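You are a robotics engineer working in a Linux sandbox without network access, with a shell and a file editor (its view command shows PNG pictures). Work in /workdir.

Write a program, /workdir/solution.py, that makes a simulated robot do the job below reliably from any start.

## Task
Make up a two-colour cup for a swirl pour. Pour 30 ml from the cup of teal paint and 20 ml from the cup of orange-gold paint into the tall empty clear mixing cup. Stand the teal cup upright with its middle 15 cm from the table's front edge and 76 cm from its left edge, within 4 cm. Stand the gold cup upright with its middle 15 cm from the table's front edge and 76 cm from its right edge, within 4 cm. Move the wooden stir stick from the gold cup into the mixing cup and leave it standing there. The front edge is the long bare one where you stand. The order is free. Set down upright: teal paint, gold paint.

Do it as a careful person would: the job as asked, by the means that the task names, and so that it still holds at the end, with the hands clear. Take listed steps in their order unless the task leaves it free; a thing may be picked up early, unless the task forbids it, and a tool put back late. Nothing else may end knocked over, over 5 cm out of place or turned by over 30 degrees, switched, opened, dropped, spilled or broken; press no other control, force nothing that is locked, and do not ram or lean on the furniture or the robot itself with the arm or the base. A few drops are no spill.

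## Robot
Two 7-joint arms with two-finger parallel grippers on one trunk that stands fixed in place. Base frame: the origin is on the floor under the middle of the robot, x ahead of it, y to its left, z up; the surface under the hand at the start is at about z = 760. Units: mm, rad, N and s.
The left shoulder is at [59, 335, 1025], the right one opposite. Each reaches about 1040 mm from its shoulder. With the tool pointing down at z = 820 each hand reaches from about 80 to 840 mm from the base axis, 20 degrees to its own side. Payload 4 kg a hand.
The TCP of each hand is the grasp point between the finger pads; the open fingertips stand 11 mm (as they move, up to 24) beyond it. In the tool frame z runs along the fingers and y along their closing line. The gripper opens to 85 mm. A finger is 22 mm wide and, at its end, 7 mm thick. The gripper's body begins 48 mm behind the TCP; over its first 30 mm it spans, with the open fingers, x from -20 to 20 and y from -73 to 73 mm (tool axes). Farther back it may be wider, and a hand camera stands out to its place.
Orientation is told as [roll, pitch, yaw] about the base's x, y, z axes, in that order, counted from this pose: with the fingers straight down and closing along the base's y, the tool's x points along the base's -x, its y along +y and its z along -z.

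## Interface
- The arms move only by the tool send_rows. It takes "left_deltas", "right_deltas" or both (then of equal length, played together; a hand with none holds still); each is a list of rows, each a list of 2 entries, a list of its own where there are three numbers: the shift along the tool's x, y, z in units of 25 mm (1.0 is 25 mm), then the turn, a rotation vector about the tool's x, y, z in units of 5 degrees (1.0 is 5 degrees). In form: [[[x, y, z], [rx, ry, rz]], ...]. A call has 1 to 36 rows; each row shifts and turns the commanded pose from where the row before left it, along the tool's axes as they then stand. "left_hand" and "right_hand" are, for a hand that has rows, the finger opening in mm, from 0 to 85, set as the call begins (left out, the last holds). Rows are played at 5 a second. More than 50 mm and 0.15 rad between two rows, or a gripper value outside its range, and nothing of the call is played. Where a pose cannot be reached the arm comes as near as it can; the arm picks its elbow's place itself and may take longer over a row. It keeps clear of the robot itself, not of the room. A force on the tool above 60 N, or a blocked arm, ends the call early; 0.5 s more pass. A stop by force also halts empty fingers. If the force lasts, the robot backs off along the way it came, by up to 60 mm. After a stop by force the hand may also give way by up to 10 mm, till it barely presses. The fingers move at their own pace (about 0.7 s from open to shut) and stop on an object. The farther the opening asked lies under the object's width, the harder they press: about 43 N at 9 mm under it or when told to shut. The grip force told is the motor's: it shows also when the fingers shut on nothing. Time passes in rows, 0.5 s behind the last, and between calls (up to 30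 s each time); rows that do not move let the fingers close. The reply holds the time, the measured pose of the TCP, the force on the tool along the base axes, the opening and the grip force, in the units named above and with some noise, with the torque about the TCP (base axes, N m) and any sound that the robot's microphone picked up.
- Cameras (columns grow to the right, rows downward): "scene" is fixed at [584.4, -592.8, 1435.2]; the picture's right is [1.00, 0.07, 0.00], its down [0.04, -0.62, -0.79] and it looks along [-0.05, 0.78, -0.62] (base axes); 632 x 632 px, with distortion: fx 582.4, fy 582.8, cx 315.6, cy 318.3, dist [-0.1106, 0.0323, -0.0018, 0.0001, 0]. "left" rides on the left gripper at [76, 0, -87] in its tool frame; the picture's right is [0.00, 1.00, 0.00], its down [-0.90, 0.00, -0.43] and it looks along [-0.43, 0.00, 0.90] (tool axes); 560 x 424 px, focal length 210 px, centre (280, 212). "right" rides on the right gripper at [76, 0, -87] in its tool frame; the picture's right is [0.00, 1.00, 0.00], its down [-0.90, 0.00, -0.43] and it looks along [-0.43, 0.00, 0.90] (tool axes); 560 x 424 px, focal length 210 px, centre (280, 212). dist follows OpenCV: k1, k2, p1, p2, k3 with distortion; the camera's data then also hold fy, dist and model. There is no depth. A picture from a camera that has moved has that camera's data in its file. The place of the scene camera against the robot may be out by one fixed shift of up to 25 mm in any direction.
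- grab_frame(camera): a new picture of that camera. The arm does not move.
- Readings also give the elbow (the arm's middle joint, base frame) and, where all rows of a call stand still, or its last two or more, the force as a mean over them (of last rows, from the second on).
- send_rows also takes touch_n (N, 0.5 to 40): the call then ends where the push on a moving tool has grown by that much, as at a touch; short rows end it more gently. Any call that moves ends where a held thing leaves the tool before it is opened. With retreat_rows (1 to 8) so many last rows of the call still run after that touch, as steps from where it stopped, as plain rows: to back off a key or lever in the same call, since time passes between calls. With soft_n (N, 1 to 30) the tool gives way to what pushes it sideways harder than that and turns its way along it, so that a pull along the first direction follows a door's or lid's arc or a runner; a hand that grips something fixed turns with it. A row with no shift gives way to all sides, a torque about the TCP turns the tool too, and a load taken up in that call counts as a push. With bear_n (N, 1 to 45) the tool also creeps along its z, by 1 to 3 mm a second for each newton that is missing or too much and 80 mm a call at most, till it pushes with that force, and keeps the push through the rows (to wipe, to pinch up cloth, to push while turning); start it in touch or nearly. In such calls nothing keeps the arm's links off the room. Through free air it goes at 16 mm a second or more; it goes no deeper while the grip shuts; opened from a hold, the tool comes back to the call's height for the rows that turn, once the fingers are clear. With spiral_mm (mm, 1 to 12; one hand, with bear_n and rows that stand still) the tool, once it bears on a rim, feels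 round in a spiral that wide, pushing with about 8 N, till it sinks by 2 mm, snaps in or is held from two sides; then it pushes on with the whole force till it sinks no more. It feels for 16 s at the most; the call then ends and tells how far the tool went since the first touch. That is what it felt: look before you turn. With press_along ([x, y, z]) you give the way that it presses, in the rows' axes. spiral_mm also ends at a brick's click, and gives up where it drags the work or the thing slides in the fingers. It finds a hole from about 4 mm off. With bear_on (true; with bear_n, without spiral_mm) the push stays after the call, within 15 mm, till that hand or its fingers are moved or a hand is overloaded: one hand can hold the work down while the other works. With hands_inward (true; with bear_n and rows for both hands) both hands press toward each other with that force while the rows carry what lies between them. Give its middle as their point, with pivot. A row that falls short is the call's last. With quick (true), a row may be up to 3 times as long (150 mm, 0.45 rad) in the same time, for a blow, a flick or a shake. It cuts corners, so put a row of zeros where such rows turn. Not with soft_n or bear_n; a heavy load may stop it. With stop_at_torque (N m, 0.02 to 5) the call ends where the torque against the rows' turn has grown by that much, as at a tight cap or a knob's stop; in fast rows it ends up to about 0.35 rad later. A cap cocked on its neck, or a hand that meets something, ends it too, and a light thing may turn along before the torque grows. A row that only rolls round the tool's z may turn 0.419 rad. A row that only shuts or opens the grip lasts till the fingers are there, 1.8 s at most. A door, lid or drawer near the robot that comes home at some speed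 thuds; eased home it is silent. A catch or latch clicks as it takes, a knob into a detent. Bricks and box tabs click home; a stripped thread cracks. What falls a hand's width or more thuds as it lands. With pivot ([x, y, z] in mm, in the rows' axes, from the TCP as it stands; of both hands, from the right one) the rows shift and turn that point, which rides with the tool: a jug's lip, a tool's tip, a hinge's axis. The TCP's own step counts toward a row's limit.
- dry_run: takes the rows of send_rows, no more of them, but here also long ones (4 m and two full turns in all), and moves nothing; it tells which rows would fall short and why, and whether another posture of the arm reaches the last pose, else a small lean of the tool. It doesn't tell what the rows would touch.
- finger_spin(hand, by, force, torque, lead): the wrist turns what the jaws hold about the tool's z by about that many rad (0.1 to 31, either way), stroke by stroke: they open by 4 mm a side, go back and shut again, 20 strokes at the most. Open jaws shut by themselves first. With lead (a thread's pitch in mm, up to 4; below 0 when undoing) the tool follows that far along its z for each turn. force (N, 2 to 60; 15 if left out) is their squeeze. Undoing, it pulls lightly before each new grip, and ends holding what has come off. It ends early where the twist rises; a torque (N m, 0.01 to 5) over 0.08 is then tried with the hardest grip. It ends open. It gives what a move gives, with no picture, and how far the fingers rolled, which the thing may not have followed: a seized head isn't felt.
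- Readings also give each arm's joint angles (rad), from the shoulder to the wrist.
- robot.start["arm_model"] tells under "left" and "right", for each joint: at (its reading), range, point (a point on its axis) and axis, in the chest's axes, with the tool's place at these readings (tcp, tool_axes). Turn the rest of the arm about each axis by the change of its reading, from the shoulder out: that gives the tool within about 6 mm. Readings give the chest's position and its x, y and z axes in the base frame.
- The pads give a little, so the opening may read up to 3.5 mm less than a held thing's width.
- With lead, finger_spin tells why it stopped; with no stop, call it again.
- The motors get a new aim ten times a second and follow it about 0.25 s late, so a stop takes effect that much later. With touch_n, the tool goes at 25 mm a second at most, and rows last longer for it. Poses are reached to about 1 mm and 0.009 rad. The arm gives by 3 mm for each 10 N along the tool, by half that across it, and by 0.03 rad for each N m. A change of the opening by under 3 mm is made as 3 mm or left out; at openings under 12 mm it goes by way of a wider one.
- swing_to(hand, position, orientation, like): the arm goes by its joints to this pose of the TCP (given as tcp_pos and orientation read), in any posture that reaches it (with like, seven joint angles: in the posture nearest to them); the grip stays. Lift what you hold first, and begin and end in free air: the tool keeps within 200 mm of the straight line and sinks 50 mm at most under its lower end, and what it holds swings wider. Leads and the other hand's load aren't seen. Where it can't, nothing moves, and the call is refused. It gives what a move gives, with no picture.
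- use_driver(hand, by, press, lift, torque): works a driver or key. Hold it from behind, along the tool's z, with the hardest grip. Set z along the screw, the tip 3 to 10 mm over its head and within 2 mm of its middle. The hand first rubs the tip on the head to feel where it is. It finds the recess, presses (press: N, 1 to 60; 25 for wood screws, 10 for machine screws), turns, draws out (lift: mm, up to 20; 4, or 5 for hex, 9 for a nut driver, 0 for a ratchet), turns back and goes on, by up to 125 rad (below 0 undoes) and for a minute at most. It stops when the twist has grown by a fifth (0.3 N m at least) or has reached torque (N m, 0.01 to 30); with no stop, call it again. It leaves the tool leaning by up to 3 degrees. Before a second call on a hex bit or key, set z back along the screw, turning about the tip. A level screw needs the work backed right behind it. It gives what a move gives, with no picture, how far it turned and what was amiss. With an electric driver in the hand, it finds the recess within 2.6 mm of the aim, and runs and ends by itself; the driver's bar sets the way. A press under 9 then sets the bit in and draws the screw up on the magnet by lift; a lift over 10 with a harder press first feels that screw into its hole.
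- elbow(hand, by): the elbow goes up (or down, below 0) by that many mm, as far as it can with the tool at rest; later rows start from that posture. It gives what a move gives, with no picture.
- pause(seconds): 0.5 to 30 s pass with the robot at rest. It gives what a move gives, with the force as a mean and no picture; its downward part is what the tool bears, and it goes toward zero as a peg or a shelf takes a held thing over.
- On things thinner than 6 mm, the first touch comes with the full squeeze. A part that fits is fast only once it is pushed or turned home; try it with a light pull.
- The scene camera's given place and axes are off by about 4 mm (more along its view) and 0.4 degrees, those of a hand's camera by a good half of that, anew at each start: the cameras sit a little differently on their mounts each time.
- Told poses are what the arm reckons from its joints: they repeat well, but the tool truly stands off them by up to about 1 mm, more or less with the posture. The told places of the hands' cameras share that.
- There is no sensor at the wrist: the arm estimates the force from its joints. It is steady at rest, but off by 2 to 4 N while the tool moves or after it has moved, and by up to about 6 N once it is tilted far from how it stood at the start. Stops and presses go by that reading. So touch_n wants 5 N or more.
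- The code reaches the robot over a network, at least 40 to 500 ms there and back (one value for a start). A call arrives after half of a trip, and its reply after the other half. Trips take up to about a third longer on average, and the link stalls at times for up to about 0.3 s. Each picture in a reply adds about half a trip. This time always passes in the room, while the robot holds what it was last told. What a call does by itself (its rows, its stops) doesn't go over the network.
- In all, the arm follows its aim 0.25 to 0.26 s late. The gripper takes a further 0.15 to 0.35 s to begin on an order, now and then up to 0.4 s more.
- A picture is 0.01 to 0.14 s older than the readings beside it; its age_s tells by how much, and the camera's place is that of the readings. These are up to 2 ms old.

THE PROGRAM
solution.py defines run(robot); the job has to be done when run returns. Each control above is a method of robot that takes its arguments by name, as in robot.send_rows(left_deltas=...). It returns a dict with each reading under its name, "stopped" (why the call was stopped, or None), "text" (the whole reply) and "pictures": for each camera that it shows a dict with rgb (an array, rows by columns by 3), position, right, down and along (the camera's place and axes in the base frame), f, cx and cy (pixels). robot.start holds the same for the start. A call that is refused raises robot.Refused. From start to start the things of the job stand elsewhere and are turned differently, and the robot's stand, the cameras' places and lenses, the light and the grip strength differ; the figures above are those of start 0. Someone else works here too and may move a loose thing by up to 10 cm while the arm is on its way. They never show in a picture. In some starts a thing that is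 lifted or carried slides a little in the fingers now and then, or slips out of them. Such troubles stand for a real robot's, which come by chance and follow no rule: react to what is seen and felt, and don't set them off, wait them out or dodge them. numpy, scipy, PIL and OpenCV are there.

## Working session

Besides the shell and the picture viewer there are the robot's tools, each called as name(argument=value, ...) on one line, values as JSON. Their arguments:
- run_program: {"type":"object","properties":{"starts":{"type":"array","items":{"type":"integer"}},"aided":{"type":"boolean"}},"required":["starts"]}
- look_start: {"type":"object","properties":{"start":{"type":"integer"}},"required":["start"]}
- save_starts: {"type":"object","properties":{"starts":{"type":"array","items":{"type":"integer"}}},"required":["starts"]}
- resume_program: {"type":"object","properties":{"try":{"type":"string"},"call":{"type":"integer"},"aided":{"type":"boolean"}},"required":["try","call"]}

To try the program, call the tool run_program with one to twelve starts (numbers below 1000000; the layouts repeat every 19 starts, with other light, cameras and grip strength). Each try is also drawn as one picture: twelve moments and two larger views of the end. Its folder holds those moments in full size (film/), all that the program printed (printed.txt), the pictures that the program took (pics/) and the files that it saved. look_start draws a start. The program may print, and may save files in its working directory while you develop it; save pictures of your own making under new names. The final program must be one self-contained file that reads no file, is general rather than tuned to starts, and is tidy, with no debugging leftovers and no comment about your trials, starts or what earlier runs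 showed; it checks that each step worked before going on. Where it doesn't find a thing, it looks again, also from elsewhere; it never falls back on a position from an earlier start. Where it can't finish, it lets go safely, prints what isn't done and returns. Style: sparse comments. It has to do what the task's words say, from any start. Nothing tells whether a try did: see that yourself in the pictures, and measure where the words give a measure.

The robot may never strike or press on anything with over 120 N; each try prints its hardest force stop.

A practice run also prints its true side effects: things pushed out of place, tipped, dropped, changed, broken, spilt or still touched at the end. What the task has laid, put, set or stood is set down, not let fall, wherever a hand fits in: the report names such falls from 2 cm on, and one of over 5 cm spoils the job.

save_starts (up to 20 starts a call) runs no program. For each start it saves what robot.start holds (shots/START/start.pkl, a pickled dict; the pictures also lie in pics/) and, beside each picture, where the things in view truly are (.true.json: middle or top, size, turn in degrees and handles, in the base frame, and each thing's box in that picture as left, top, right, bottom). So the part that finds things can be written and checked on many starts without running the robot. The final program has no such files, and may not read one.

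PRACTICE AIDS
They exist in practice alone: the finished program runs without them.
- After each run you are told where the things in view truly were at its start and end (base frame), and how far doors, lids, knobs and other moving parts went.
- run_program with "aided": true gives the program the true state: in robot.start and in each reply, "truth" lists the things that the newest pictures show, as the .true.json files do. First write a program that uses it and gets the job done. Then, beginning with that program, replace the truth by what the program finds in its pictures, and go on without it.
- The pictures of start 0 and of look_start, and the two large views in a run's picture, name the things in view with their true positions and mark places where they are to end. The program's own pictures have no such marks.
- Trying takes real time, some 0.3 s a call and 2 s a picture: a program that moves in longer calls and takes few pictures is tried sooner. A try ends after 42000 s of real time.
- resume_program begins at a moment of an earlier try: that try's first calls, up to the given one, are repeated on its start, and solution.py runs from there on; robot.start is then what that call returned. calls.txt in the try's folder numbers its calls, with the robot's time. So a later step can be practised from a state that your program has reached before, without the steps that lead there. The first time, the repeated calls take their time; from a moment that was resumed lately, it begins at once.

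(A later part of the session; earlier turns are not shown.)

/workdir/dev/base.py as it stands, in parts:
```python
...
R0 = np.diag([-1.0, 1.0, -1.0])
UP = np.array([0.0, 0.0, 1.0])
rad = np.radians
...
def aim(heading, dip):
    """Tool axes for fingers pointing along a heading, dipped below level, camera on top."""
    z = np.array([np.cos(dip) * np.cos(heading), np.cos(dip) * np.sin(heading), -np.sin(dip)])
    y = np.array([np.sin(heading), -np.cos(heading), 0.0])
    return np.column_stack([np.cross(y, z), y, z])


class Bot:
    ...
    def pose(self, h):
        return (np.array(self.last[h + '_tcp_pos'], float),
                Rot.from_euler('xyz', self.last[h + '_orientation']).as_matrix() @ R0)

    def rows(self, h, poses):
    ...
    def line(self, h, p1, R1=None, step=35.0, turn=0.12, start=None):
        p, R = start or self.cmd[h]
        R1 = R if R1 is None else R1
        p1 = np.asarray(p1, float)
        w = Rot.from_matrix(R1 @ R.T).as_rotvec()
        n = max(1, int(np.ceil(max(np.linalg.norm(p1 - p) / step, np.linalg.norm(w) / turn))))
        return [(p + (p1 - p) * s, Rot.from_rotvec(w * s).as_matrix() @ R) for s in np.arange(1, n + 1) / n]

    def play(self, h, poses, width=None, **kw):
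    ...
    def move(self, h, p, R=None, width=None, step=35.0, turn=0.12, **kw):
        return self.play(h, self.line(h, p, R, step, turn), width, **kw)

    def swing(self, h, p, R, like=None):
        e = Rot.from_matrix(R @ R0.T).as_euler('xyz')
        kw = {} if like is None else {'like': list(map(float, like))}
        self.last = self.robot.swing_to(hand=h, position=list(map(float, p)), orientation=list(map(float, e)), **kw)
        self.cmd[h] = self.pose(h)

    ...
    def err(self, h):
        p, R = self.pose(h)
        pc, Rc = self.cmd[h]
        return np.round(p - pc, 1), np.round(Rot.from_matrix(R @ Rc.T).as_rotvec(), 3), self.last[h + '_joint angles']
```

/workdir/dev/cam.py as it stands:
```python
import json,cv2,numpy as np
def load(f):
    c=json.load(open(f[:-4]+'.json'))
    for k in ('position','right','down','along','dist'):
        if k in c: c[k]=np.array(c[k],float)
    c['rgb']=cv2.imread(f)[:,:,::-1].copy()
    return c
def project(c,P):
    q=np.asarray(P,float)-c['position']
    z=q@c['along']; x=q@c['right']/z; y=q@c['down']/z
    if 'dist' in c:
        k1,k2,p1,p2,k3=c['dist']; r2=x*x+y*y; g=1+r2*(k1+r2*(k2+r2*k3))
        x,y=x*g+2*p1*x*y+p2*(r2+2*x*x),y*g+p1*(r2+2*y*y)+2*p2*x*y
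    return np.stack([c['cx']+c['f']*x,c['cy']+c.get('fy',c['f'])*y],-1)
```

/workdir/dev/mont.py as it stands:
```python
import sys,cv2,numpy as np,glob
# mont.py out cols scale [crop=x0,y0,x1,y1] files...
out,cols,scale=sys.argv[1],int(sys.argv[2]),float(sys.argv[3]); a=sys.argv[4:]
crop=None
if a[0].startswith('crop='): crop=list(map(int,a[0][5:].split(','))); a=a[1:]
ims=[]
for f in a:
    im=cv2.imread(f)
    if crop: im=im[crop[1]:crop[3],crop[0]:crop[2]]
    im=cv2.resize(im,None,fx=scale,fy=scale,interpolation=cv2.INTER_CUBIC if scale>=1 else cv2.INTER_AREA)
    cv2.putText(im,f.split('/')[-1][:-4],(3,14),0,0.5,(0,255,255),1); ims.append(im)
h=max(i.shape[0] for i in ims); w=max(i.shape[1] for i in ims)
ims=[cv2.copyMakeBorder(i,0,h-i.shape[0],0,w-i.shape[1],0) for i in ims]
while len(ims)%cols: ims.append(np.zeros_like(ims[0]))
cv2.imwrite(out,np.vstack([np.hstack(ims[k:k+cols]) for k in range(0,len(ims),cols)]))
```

View /workdir/dev/v.png

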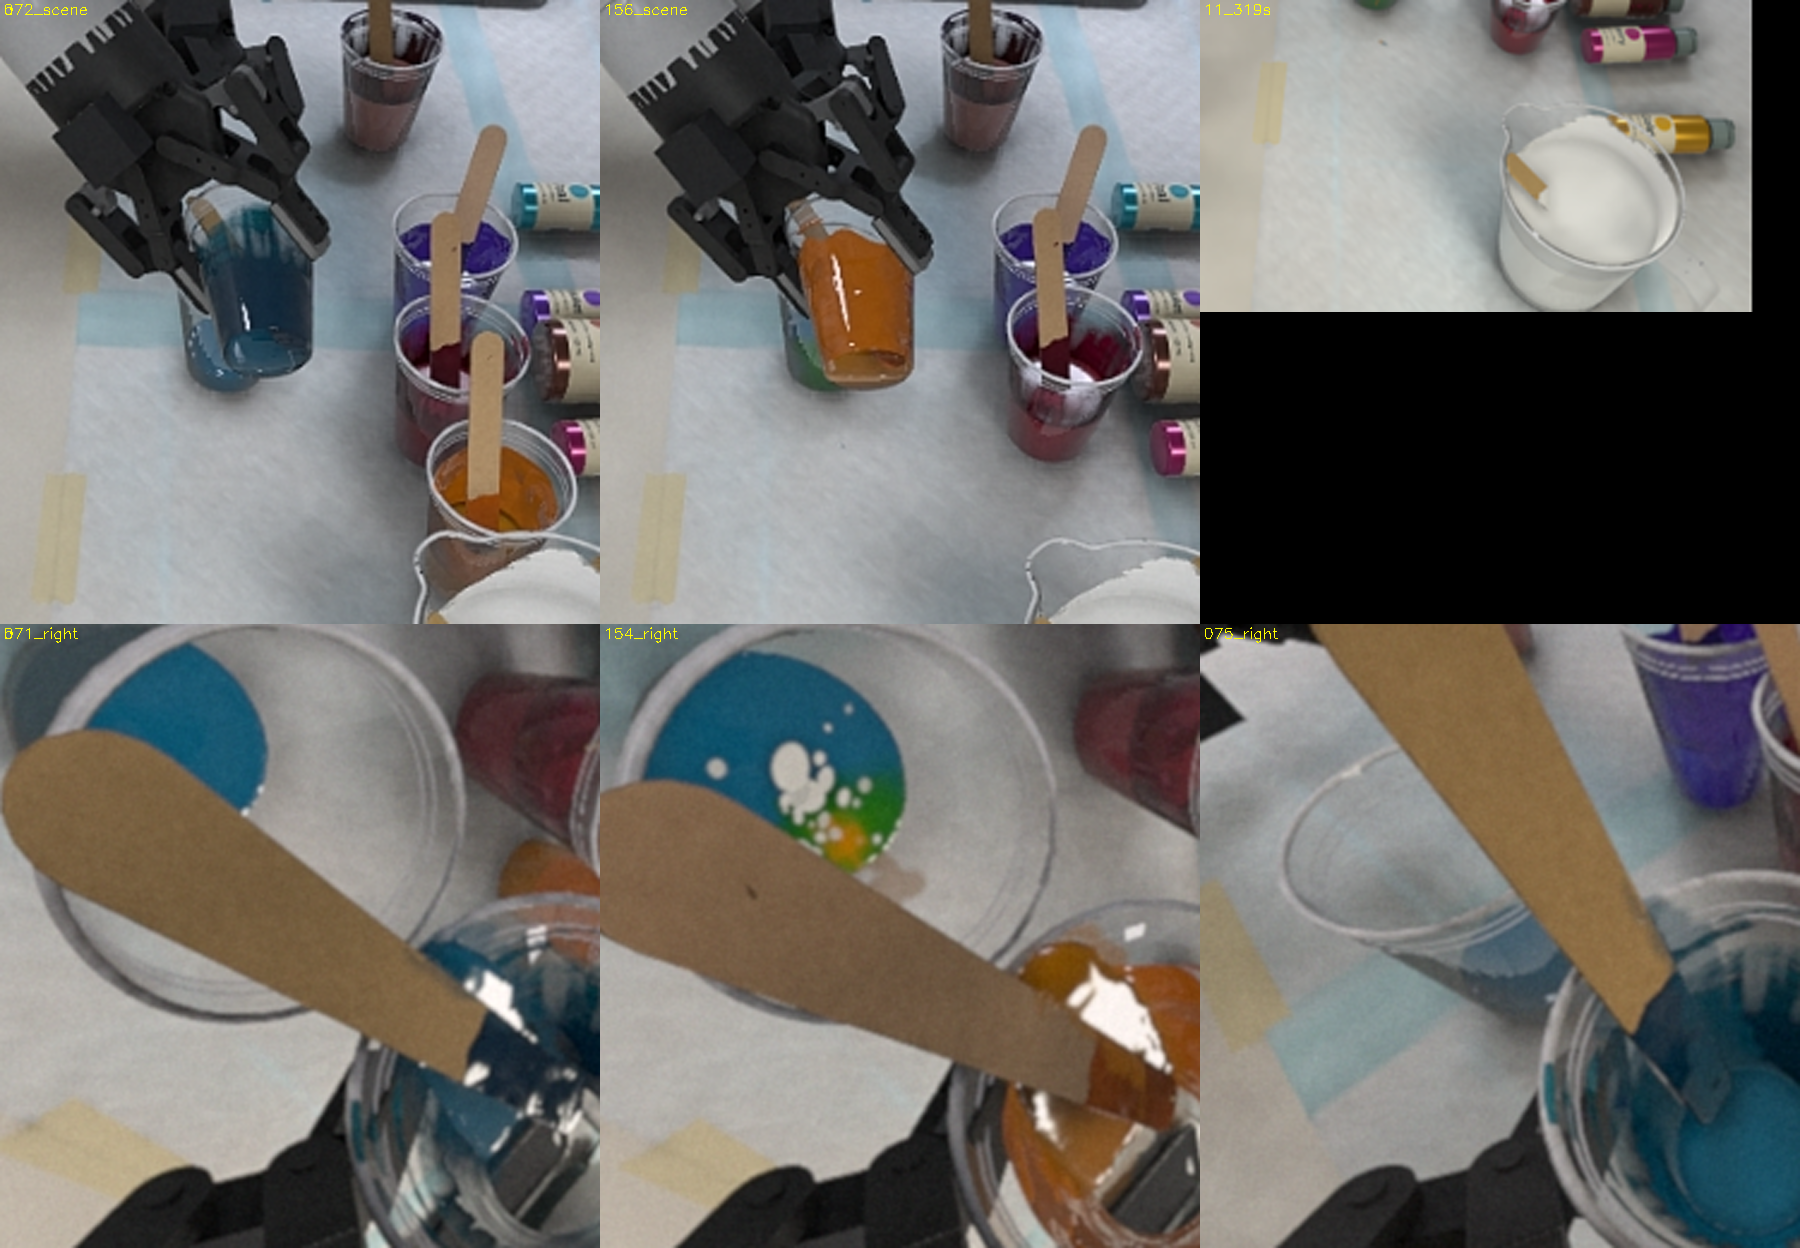

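```bash
cd /workdir; cat >> dev/cam.py <<'EOF'
def rect(f,c0,s=4,zr=(755,860),w=40):
    c=load(f); d=np.array([*c0,0])-c['position']; d[2]=0; d/=np.linalg.norm(d); e=np.cross(d,[0,0,1])
    uu,zz=np.meshgrid(np.arange(-w,w,1/s),np.arange(zr[1],zr[0],-1/s))
    uv=project(c,np.array([*c0,0])+uu[...,None]*e+zz[...,None]*np.array([0,0,1])).astype(np.float32)
    im=cv2.remap(c['rgb'][:,:,::-1],uv[...,0],uv[...,1],cv2.INTER_CUBIC)
    for z in range(760,zr[1],10): y=int((zr[1]-z)*s); cv2.line(im,(0,y),(10,y),(0,255,0)); cv2.putText(im,str(z),(10,y+4),0,.35,(0,255,255))
    cv2.putText(im,f.split('/')[-1][:-4],(50,14),0,.5,(0,255,255))
    return im
def grid(ims,cols):
    ims=list(ims)
    while len(ims)%cols: ims.append(np.zeros_like(ims[0]))
    return np.vstack([np.hstack(ims[k:k+cols]) for k in range(0,len(ims),cols)])
EOF
python3 - <<'EOF'
import sys; sys.path.insert(0,'/workdir/dev')
from cam import *
P='/workdir/runs/005_start0/pics/'
ims=[rect(P+n+'_left.png',(651,13),3.3,(755,890)) for n in '031 038 044 051 057 064 070 117 125 130 136 142 148 153'.split()]
cv2.imwrite('/workdir/dev/v.png',grid(ims,7))
EOF
P=runs/005_start0; python3 dev/mont.py dev/v2.png 6 1.25 crop=130,190,380,420 $P/film/0[2-9]* $P/film/1*; python3 -c "
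import cv2;print(cv2.imread('/workdir/runs/005_start0/film/11_319s.png').shape)"
```

```text
(400, 640, 3)
```

View /workdir/dev/v.png

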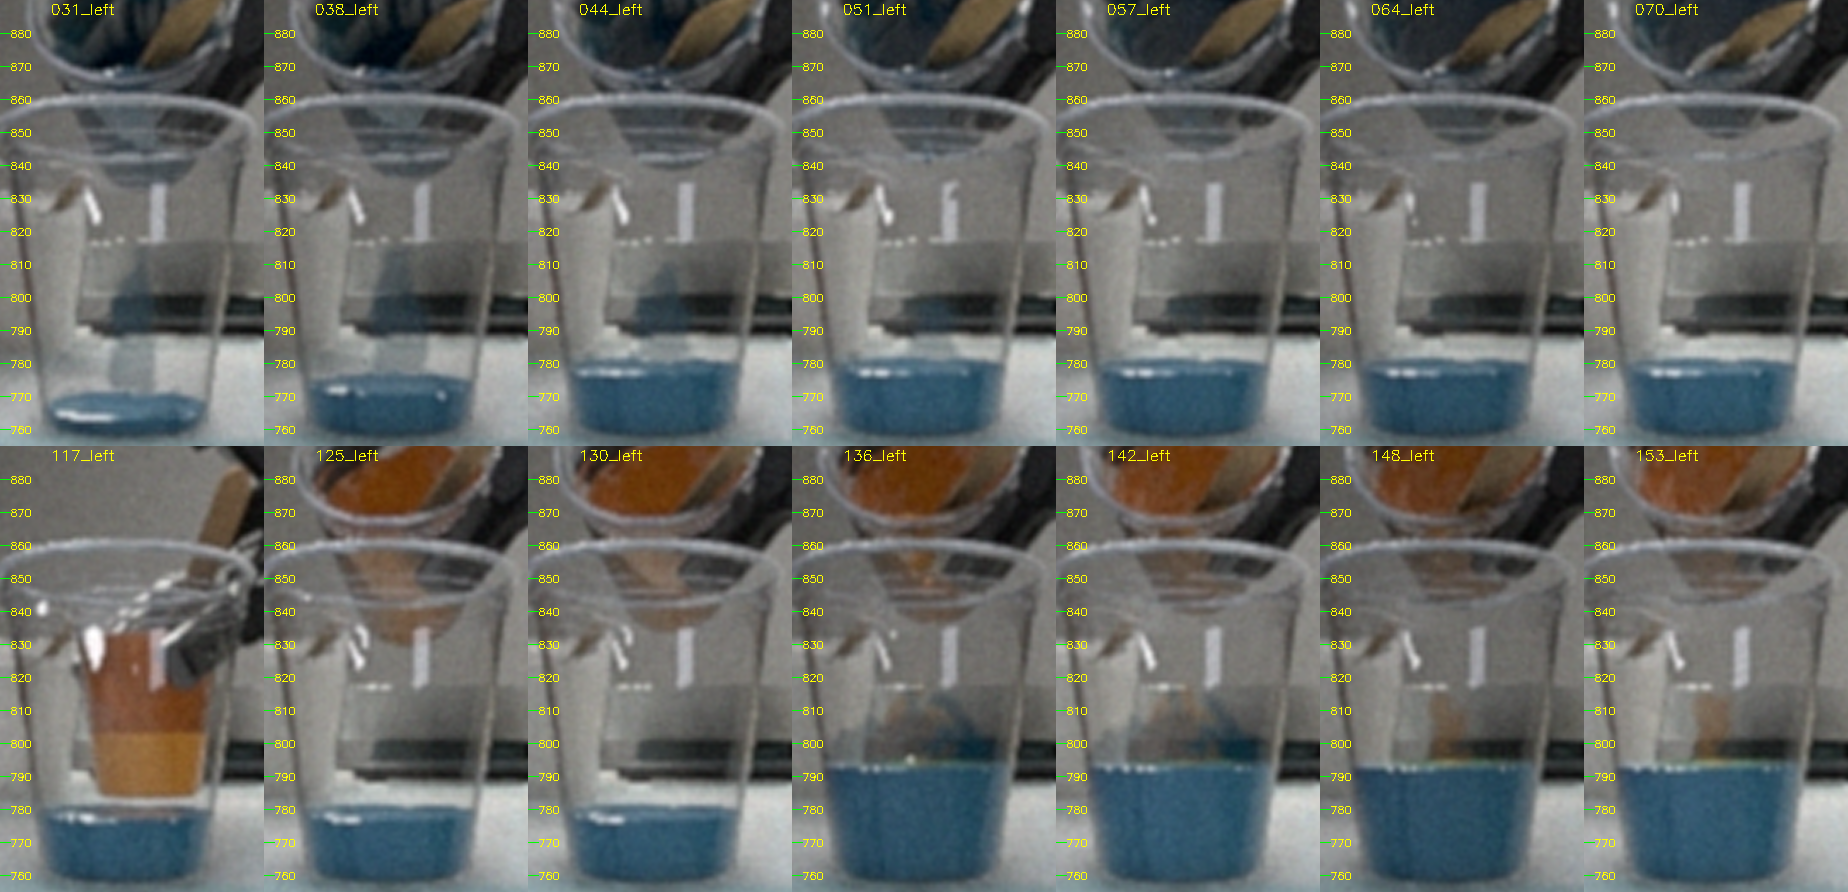

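View /workdir/dev/v2.png

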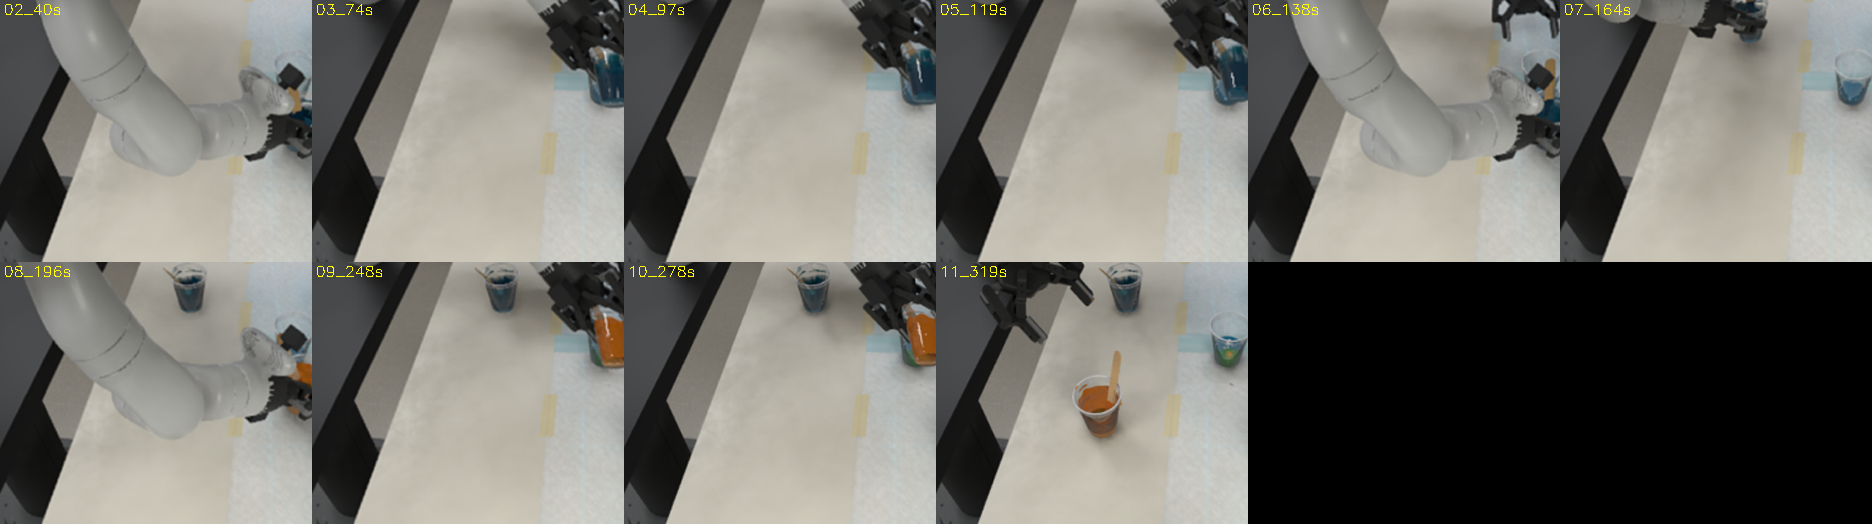

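```bash
cd /workdir; cat >> dev/cam.py <<'EOF'
def top(c,z,x0,x1,y0,y1,s):
    yy,xx=np.meshgrid(np.arange(y1,y0,-1/s),np.arange(x1,x0,-1/s))
    uv=project(c,np.stack([xx,yy,0*xx+z],-1)).astype(np.float32)
    im=cv2.remap(c['rgb'][:,:,::-1],uv[...,0],uv[...,1],cv2.INTER_CUBIC)
    for x in range(x0//20*20+20,x1,20): v=int((x1-x)*s); cv2.line(im,(0,v),(8,v),(0,255,0)); cv2.putText(im,str(x),(8,v+4),0,.35,(0,0,255))
    for y in range(y0//20*20+20,y1,20): v=int((y1-y)*s); cv2.line(im,(v,0),(v,8),(0,255,0)); cv2.putText(im,str(y),(v-12,20),0,.35,(0,0,255))
    return im
EOF
python3 - <<'EOF'
import sys; sys.path.insert(0,'/workdir/dev')
from cam import *
P='/workdir/runs/002_start0/pics/'
c=load(P+'014_right.png')
cv2.imwrite('/workdir/dev/v.png',np.hstack([top(c,881,700,880,-350,-70,3),top(c,849,700,880,-350,-70,3)]))
EOF
```

```text
(no output)
```

View /workdir/dev/v.png

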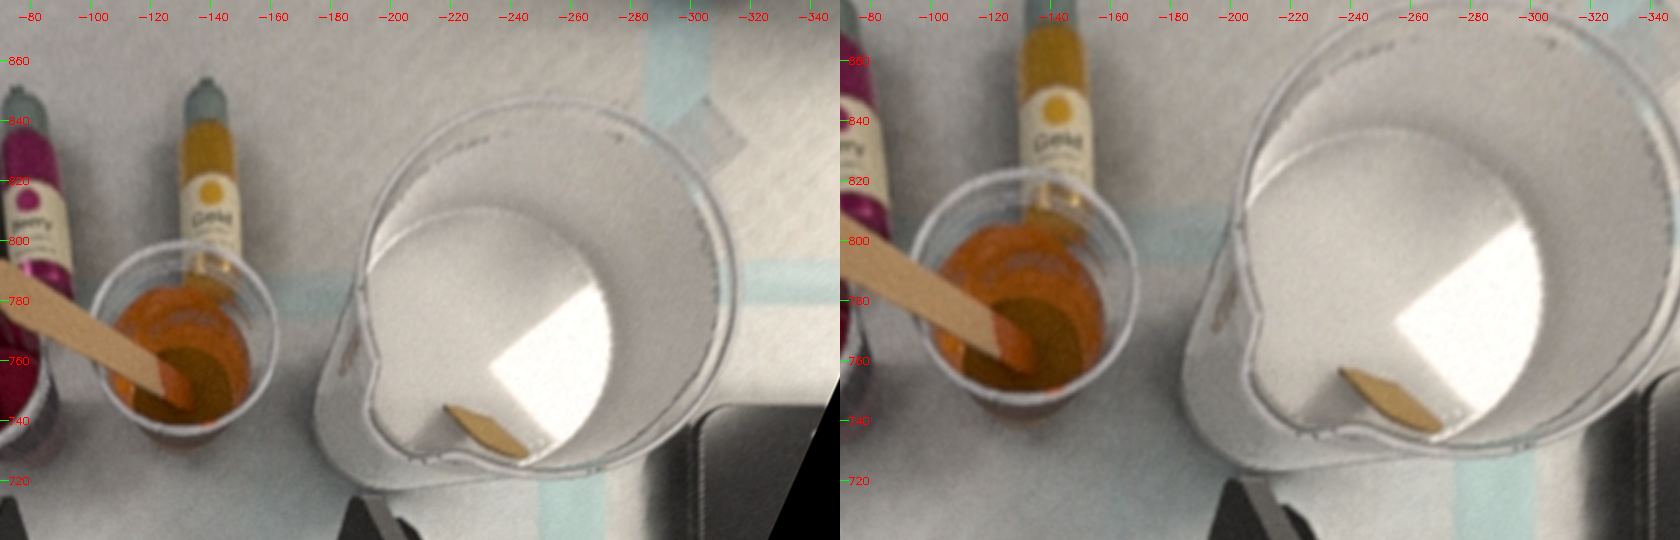

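```bash
cd /workdir; cat > dev/geo.py <<'EOF'
from base import *
def box(x0,x1,y0,y1,z0,z1,step=6):
    ax=[np.linspace(a,b,int(abs(b-a)//step)+2) for a,b in ((x0,x1),(y0,y1),(z0,z1))]
    g=np.stack(np.meshgrid(*ax,indexing='ij'),-1)
    keep=np.ones(g.shape[:3],bool); keep[1:-1,1:-1,1:-1]=False
    return g[keep]
def hand(w):
    tip=np.interp(w,[0,30,64,85],[24,22.5,17,11]); j=w/2
    rear=np.interp(w,[0,64,85],[61,69,69]); 
    side=[box(-11,11,j,j+7.5,tip-5,tip),box(-11,11,j,j+12,tip-38,tip-5)]
    for (ya,za),(yb,zb),t in (((j+12,tip-38),(j+31,tip-45),14),((j+31,tip-45),(rear,tip-104),14),((j+2,tip-42),(13,-80),19)):
        for s in np.linspace(0,1,10):
            side.append(np.column_stack([np.linspace(-t,t,5),np.full(5,ya+s*(yb-ya)),np.full(5,za+s*(zb-za))]))
    side=np.vstack(side)
    a=np.linspace(0,2*np.pi,20,endpoint=False)
    rings=[np.column_stack([r*np.cos(a),r*np.sin(a),np.full(20,z)]) for z,r in [(z,40) for z in range(-100,-270,-15)]+[(z,54) for z in range(-280,-350,-15)]]
    return np.vstack([side,side*[1,-1,1],box(-12,12,-18,18,-60,-48,10),box(-20,20,-38,38,-100,-65,12),box(70,99,-14,14,-116,-86,10),box(35,78,-48,48,-165,-143,12),box(-56,-32,-20,20,-122,-85,10)]+rings)
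def d_frustum(P,c,r0,r1,z0,z1):
    r=np.hypot(P[...,0]-c[0],P[...,1]-c[1]); z=np.clip(P[...,2],z0,z1)
    dr=r-(r0+(r1-r0)*(z-z0)/(z1-z0)); dz=np.abs(P[...,2]-z)
    d=np.where(dr>0,np.hypot(dr,dz),np.where(dz>0,dz,dr))
    return np.minimum(d,np.hypot(r-r1-1.0,P[...,2]-z1+1.5)-1.5)
def d_cup(P,c): return d_frustum(P,c,23.5,34.5,762,850)
def d_seg(P,a,b):
    a,b=np.array(a,float),np.array(b,float); t=np.clip((P-a)@(b-a)/((b-a)@(b-a)),0,1)
    return np.linalg.norm(P-a-t[...,None]*(b-a),axis=-1)
def d_stick(P,c,yaw):
    y=rad(yaw); e=np.array([np.cos(y),np.sin(y),0]); l=np.array([np.sin(y),-np.cos(y),0]); ax=l*.5+UP*.866
    return np.minimum(*[d_seg(P,np.array(c)+s*e*8-ax*70,np.array(c)+s*e*8+ax*72)-1 for s in (-1,1)])
EOF
cat > dev/opt1.py <<'EOF'
from geo import *
import itertools
cups={'teal':(771,154),'gold':(784,-130),'violet':(776,56),'berry':(776,-39),'copper':(769,255),'m1':(650,18),'m2':(650,-18),'m3':(605,-18),'m4':(605,18)}
sticks={'teal':((773,174,831),176),'gold':((781,-111,831),-173),'violet':((783,74,831),161),'berry':((773,-19,831),-171)}
def clear(P,name):
    d={k:d_cup(P,c).min() for k,c in cups.items() if k!=name}
    d.update({k+'S':d_stick(P,*s).min() for k,s in sticks.items()})
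    d['jug']=d_frustum(P,(783,-252),50,60.5,762,882).min(); d['spout']=(d_seg(P,(744,-209,876),(752,-218,850))-13).min()
    d['table']=P[...,2].min()-762
    k=min(d,key=d.get); return d[k],k
for name in ('teal','gold'):
  for w in (76,):
    H=hand(w); H2=hand(60); res=[]
    for th,d,back in itertools.product((15,20,25,30,35,45,55,65),(20,26,35,45,52),(0,4)):
        best=None
        for hd in range(-12,20,2):
            R=aim(rad(hd),rad(th)); c=np.array([*cups[name],850-d])-R[:,2]*back
            P=np.vstack([c-R[:,2]*s+H@R.T for s in (0,15,35,60)])
            v=clear(P,name)+(hd,round(d_cup(P,cups[name]).min(),1))
            if best is None or v[0]>best[0]: best=v
        res.append((round(best[0],1),best[1:],th,d,back))
    print(name,w); 
    for r in sorted([r for r in res if r[1][2]>2],reverse=True)[:14]: print('  ',r)
    for r in res:
        if r[2:] in ((35,26,4),(25,35,4),(30,35,4),(30,45,4),(25,45,4)): print('  *',r)
EOF
cd dev; time python3 opt1.py | sed 's/np.float64//g'
```

```text
teal 76
   ((11.7), ('violet', 2, (7.7)), 15, 45, 4)
   ((10.7), ('violet', 2, (8.5)), 20, 52, 4)
   ((10.4), ('violet', 2, (6.4)), 15, 35, 4)
   ((9.8), ('violet', 2, (7.6)), 20, 45, 4)
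   ((9.0), ('violet', 2, (7.7)), 15, 45, 0)
   ((8.8), ('violet', 2, (8.4)), 25, 52, 4)
   ((8.6), ('violet', 2, (6.4)), 20, 35, 4)
   ((8.3), ('copper', 0, (8.5)), 20, 52, 0)
   ((7.9), ('violet', 2, (7.6)), 25, 45, 4)
   ((7.8), ('violet', 2, (6.5)), 15, 35, 0)
   ((7.4), ('violet', 2, (4.4)), 15, 20, 4)
   ((7.4), ('copper', 0, (7.6)), 20, 45, 0)
   ((6.9), ('copper', 0, (6.5)), 30, 52, 4)
   ((6.8), ('copper', 0, (6.5)), 25, 52, 0)
  * ((6.0), ('violet', 2, (5.1)), 25, 35, 4)
  * ((7.9), ('violet', 2, (7.6)), 25, 45, 4)
  * ((3.3), ('copper', 0, (3.1)), 30, 35, 4)
  * ((6.0), ('copper', 0, (5.6)), 30, 45, 4)
  * ((2.7), ('violet', 2, (3.6)), 35, 26, 4)
gold 76
   ((3.2), ('berry', 2, (8.6)), 15, 52, 4)
   ((2.3), ('berry', 2, (7.7)), 15, 45, 4)
   ((1.3), ('berry', 2, (8.5)), 20, 52, 4)
   ((1.1), ('berry', 2, (6.4)), 15, 35, 4)
   ((0.7), ('jug', 2, (4.4)), 15, 20, 4)
   ((0.5), ('berry', 2, (8.6)), 15, 52, 0)
   ((0.4), ('berry', 2, (7.6)), 20, 45, 4)
   ((-0.1), ('berry', 2, (5.3)), 15, 26, 4)
   ((-0.3), ('jug', 4, (7.7)), 15, 45, 0)
   ((-0.4), ('jug', 4, (8.5)), 20, 52, 0)
   ((-0.4), ('jug', 4, (8.4)), 25, 52, 4)
   ((-0.8), ('berry', 2, (6.4)), 20, 35, 4)
   ((-1.0), ('jug', 4, (7.6)), 25, 45, 4)
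   ((-1.0), ('jug', 2, (5.2)), 25, 26, 4)
  * ((-1.8), ('jug', 4, (5.1)), 25, 35, 4)
  * ((-1.0), ('jug', 4, (7.6)), 25, 45, 4)
  * ((-2.7), ('jug', 4, (3.1)), 30, 35, 4)
  * ((-1.9), ('jug', 4, (5.6)), 30, 45, 4)
  * ((-3.4), ('spout', 2, (3.6)), 35, 26, 4)
real	0m12.746s
user	0m12.535s
sys	0m0.091s
```

```bash
cd /workdir/dev; python3 - <<'EOF'
from cam import *
c=load('/workdir/runs/002_start0/pics/014_right.png'); a=top(c,763,700,880,-350,-70,3)
c=load('/workdir/runs/005_start0/pics/156_scene.png')
import pickle
s=pickle.load(open('/workdir/shots/12/start.pkl','rb'))['pictures']['scene']; b=top(s,763,700,880,-350,-70,3)
cv2.imwrite('v.png',np.hstack([a,b]))
EOF
sed -i 's/(783,-252),50,60.5/(783,-252),44,60.5/; s/for w in (76,)/for w in (68,72)/; s/(15,20,25,30,35,45,55,65),(20,26,35,45,52),(0,4)/(10,15,20,25,30),(40,46,52),(4,8)/; s/if r\[2:\] in.*/pass/; s/\[:14\]/[:12]/' opt1.py;  python3 opt1.py | sed 's/np.float64//g'
```

```text
teal 68
   ((14.6), ('violet', 2, (4.5)), 20, 52, 8)
   ((14.5), ('tealS', 0, (3.1)), 15, 40, 8)
   ((13.9), ('violet', 2, (3.8)), 20, 46, 8)
   ((13.1), ('violet', 2, (3.0)), 20, 40, 8)
   ((12.7), ('copper', 0, (4.4)), 25, 52, 8)
   ((12.4), ('violet', 2, (3.1)), 15, 40, 4)
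   ((12.4), ('copper', 0, (4.5)), 20, 52, 4)
   ((12.0), ('table', -2, (3.8)), 15, 46, 8)
   ((12.0), ('copper', 0, (3.7)), 25, 46, 8)
   ((11.7), ('copper', 0, (3.8)), 20, 46, 4)
   ((11.2), ('copper', 0, (2.9)), 25, 40, 8)
   ((11.0), ('copper', 0, (4.3)), 30, 52, 8)
teal 72
   ((14.4), ('violet', 2, (5.1)), 15, 40, 8)
   ((13.9), ('violet', 2, (6.5)), 20, 52, 8)
   ((13.2), ('violet', 2, (5.8)), 20, 46, 8)
   ((12.4), ('violet', 2, (5.0)), 20, 40, 8)
   ((12.0), ('table', -2, (5.8)), 15, 46, 8)
   ((11.9), ('violet', 2, (6.4)), 25, 52, 8)
   ((11.7), ('violet', 2, (5.1)), 15, 40, 4)
   ((11.4), ('violet', 2, (6.5)), 20, 52, 4)
   ((11.1), ('violet', 2, (5.7)), 25, 46, 8)
   ((10.9), ('table', 0, (5.8)), 15, 46, 4)
   ((10.7), ('violet', 2, (5.8)), 20, 46, 4)
   ((10.4), ('violet', 2, (4.9)), 25, 40, 8)
gold 68
   ((8.4), ('jug', 4, (3.1)), 10, 40, 8)
   ((8.1), ('jug', 4, (3.8)), 15, 46, 8)
   ((7.6), ('berry', 4, (4.5)), 20, 52, 8)
   ((7.2), ('jug', 4, (3.1)), 15, 40, 8)
   ((6.9), ('berry', 4, (3.1)), 10, 40, 4)
   ((6.8), ('berry', 4, (3.8)), 20, 46, 8)
   ((6.1), ('berry', 4, (3.0)), 20, 40, 8)
   ((6.0), ('table', 2, (4.6)), 15, 52, 8)
   ((6.0), ('berry', 4, (3.8)), 15, 46, 4)
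   ((5.5), ('berry', 4, (4.4)), 25, 52, 8)
   ((5.3), ('jug', 6, (4.5)), 20, 52, 4)
   ((5.3), ('berry', 4, (3.1)), 15, 40, 4)
gold 72
   ((7.0), ('jug', 4, (5.1)), 10, 40, 8)
   ((6.6), ('jug', 4, (5.8)), 15, 46, 8)
   ((6.2), ('jug', 4, (6.5)), 20, 52, 8)
   ((6.0), ('table', 2, (6.6)), 15, 52, 8)
   ((5.8), ('jug', 4, (5.1)), 15, 40, 8)
   ((5.5), ('jug', 4, (5.1)), 10, 40, 4)
   ((5.4), ('jug', 4, (5.8)), 20, 46, 8)
   ((5.3), ('jug', 4, (5.8)), 15, 46, 4)
   ((4.9), ('table', 4, (6.6)), 15, 52, 4)
   ((4.9), ('berry', 4, (6.4)), 25, 52, 8)
   ((4.6), ('jug', 4, (5.0)), 20, 40, 8)
   ((4.5), ('jug', 4, (5.1)), 15, 40, 4)
```

View /workdir/dev/v.png

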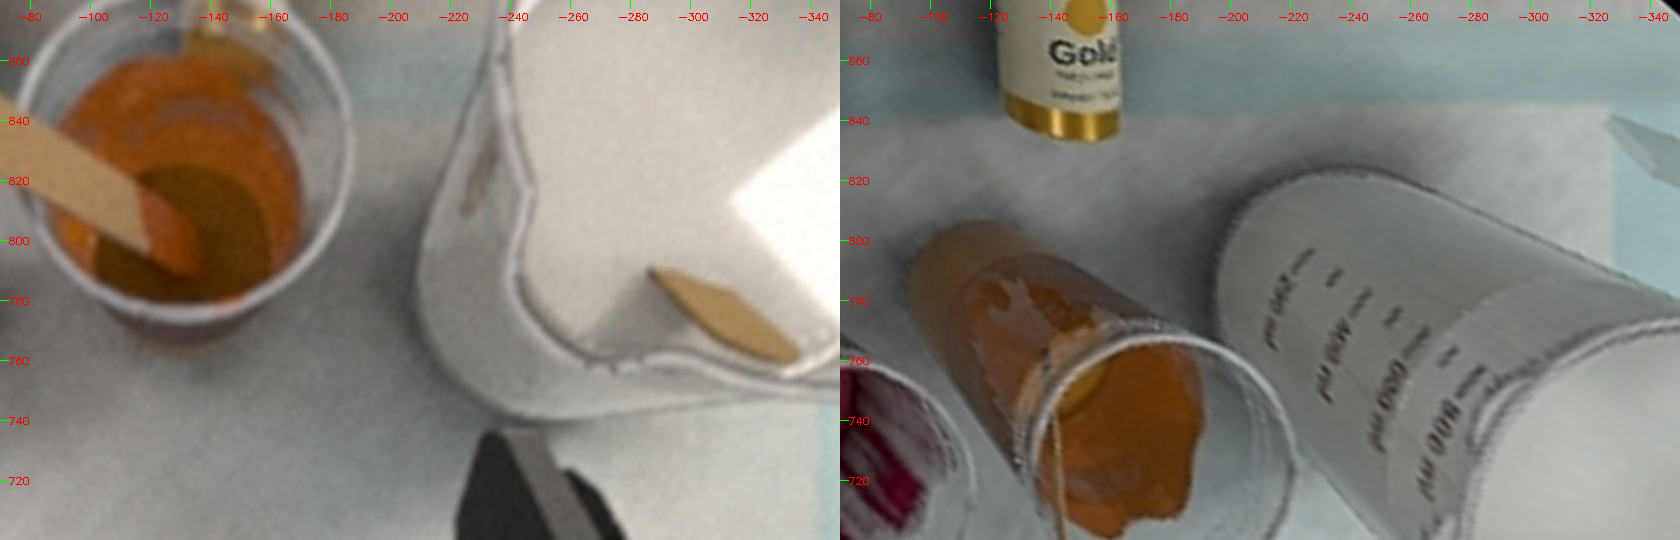

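```bash
cd /workdir; P=runs/005_start0/pics; python3 dev/mont.py dev/v.png 4 2.3 crop=180,160,380,370 $P/019_right.png $P/075_right.png $P/114_right.png $P/158_right.png runs/003_start0/pics/025_left.png runs/003_start0/pics/095_left.png $P/178_right.png $P/097_right.png; python3 - <<'EOF'
import sys; sys.path.insert(0,'/workdir/dev')
from cam import *
P='/workdir/runs/005_start0/pics/'
u=np.array([np.cos(np.radians(95)),np.sin(np.radians(95))]); s0=np.array([651,10])-u*111.5
ims=[rect(P+n+'_left.png',s0,4,(770,850),32) for n in '077 079 081 084 086 088 171'.split()]
a=cv2.imread('/workdir/dev/v.png'); b=grid(ims,7); b=cv2.copyMakeBorder(b,0,0,0,a.shape[1]-b.shape[1],0)
cv2.imwrite('/workdir/dev/v.png',np.vstack([a,b]))
EOF
```

```text
(no output)
```

View /workdir/dev/v.png

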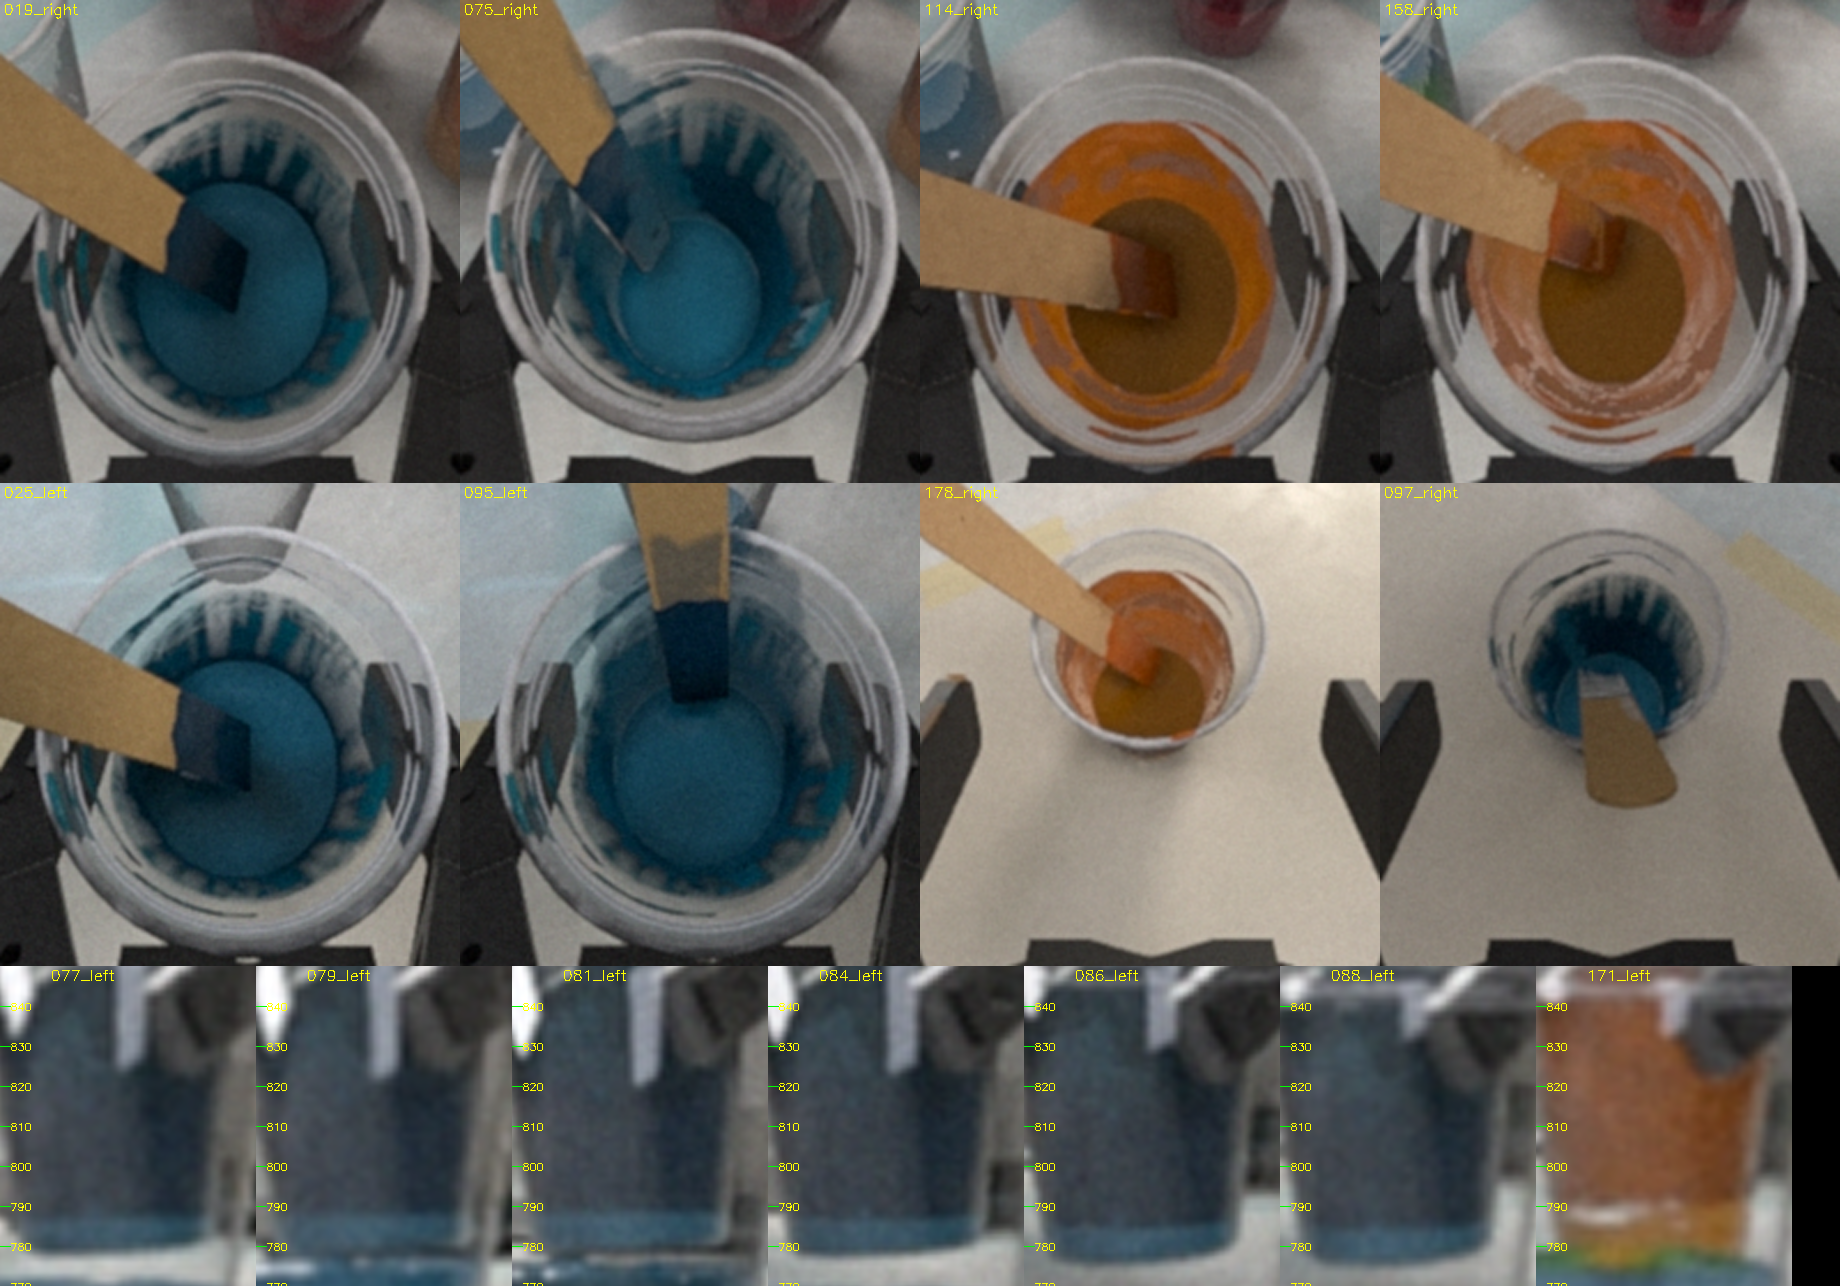

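```bash
cd /workdir; python3 - <<'EOF'
import sys,pickle; sys.path.insert(0,'/workdir/dev')
from cam import *
s=pickle.load(open('/workdir/shots/12/start.pkl','rb'))['pictures']['scene']
s2=pickle.load(open('/workdir/shots/4/start.pkl','rb'))['pictures']['scene']
cv2.imwrite('dev/v.png',np.hstack([top(s,782,500,860,-700,-300,1.5),top(s2,782,450,810,-700,-300,1.5)]))
EOF
```

```text
(no output)
```

View /workdir/dev/v.png

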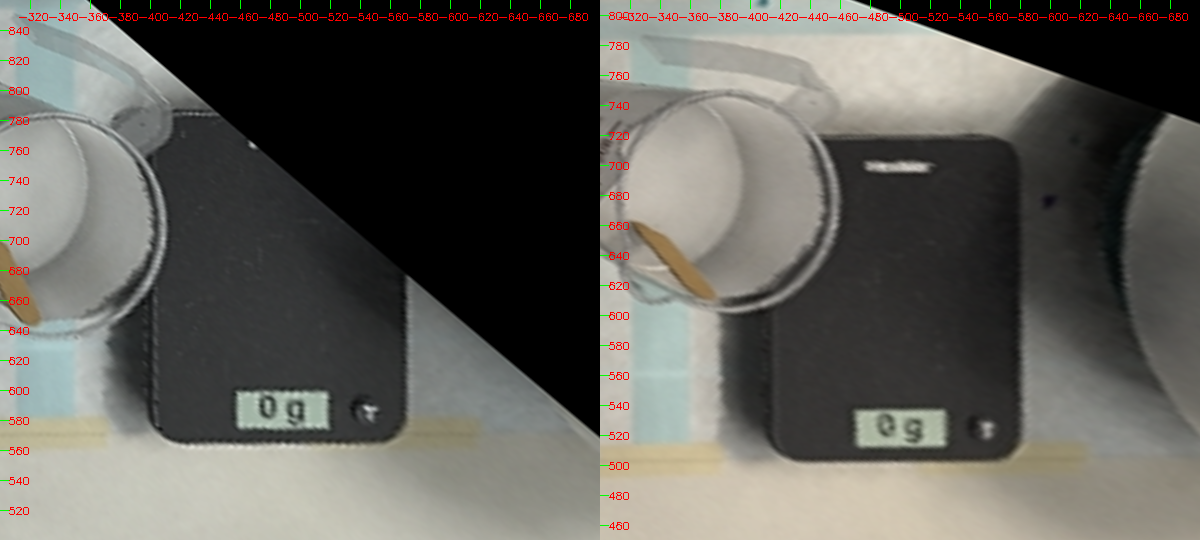

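```bash
cd /workdir; cat >> dev/base.py <<'EOF'

    def both(self, goals, widths={}, step=45.0, turn=0.14):
        n = max(len(self.line(h, *g, step, turn)) for h, g in goals.items())
        paths = {}
        for h, (p1, R1) in goals.items():
            p, R = self.cmd[h]
            w = Rot.from_matrix(R1 @ R.T).as_rotvec()
            paths[h] = [(p + (np.asarray(p1) - p) * s, Rot.from_rotvec(w * s).as_matrix() @ R) for s in np.arange(1, n + 1) / n]
        self.last = self.robot.send_rows(**{h + '_deltas': self.rows(h, q) for h, q in paths.items()})
        for h in goals:
            self.cmd[h] = self.pose(h) if self.last['stopped'] else paths[h][-1]
EOF
cat > dev/e5.py <<'EOF'

def run(robot):
    b = Bot(robot)
    T = {t['name']: t for t in robot.start['truth']}
    tab = np.array(T['bare table front']['top'])
    old = {}
    def note(tag, r=None):
        r = r or b.last
        out = []
        for x in r.get('truth', []):
            v = (x.get('centre'), x.get('tilt'))
            if v[0] and old.get(x['name'], v) != v: out.append((x['name'], v))
            old[x['name']] = v; T[x['name']] = x
        print(tag, b.last['clock'], out)
    def look(h):
        note('look', robot.grab_frame(camera=h))
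    note('start')
    b.both({'left': ([380, 620, 1150], R0), 'right': ([380, -620, 1150], R0)})
    note('edges'); print(b.err('left'), b.err('right'))
    look('left'); look('right')
    b.swing('left', [560, 200, 1000], aim(rad(-10), rad(40)))
    note('swing')
    b.swing('right', [560, -200, 1000], aim(rad(10), rad(40)))
    note('swing'); print(b.err('left'), b.err('right'))
    look('left'); look('right'); look('scene')
    h = 'right'
    cup = np.array(T['gold paint cup']['centre'])
    R = aim(rad(4), rad(20))
    g = cup + [0, 0, 44 - 48] - R[:, 2] * 7
    b.move(h, g - R[:, 2] * 70 + [0, -20, 100], R, width=70)
    look(h)
    b.move(h, g - R[:, 2] * 70, R, step=20)
    look(h)
    cup = np.array(T['gold paint cup']['centre'])
    g = cup + [0, 0, 44 - 48] - R[:, 2] * 7
    b.move(h, g - R[:, 2] * 70, R, step=20)
    b.move(h, g, R, step=12)
    print(b.err(h)); look(h)
    for w in (57, 54, 51):
        b.play(h, [b.cmd[h]] * 2, width=w)
        print(w, b.last[h + '_width'], b.last[h + '_gripper_force'])
    look(h)
    b.move(h, g + [0, 0, 6], step=6)
    b.move(h, g + [-110, -8, 6], step=22)
    look(h)
    s = np.array([tab[0] + 265, tab[1] - 488, g[2] + 35])
    R = aim(rad(-20), rad(20))
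    b.play(h, b.line(h, [g[0] - 140, s[1] + 60, s[2]], R, step=25) + b.line(h, s, R, step=20, start=(np.array([g[0] - 140, s[1] + 60, s[2]]), R)))
    look(h)
    b.move(h, s - [0, 0, 25], step=3, touch_n=5)
    print(b.pose(h)[0] - g)
    b.play(h, [b.cmd[h]] * 2, width=85)
    b.move(h, b.cmd[h][0] - R[:, 2] * 90 + [0, 0, 30], aim(rad(-20), rad(45)), step=20)
    b.move(h, b.cmd[h][0] + [-60, 20, 0], step=20)
    look(h)
EOF
cat dev/base.py dev/e5.py > solution.py
```

```text
(no output)
```

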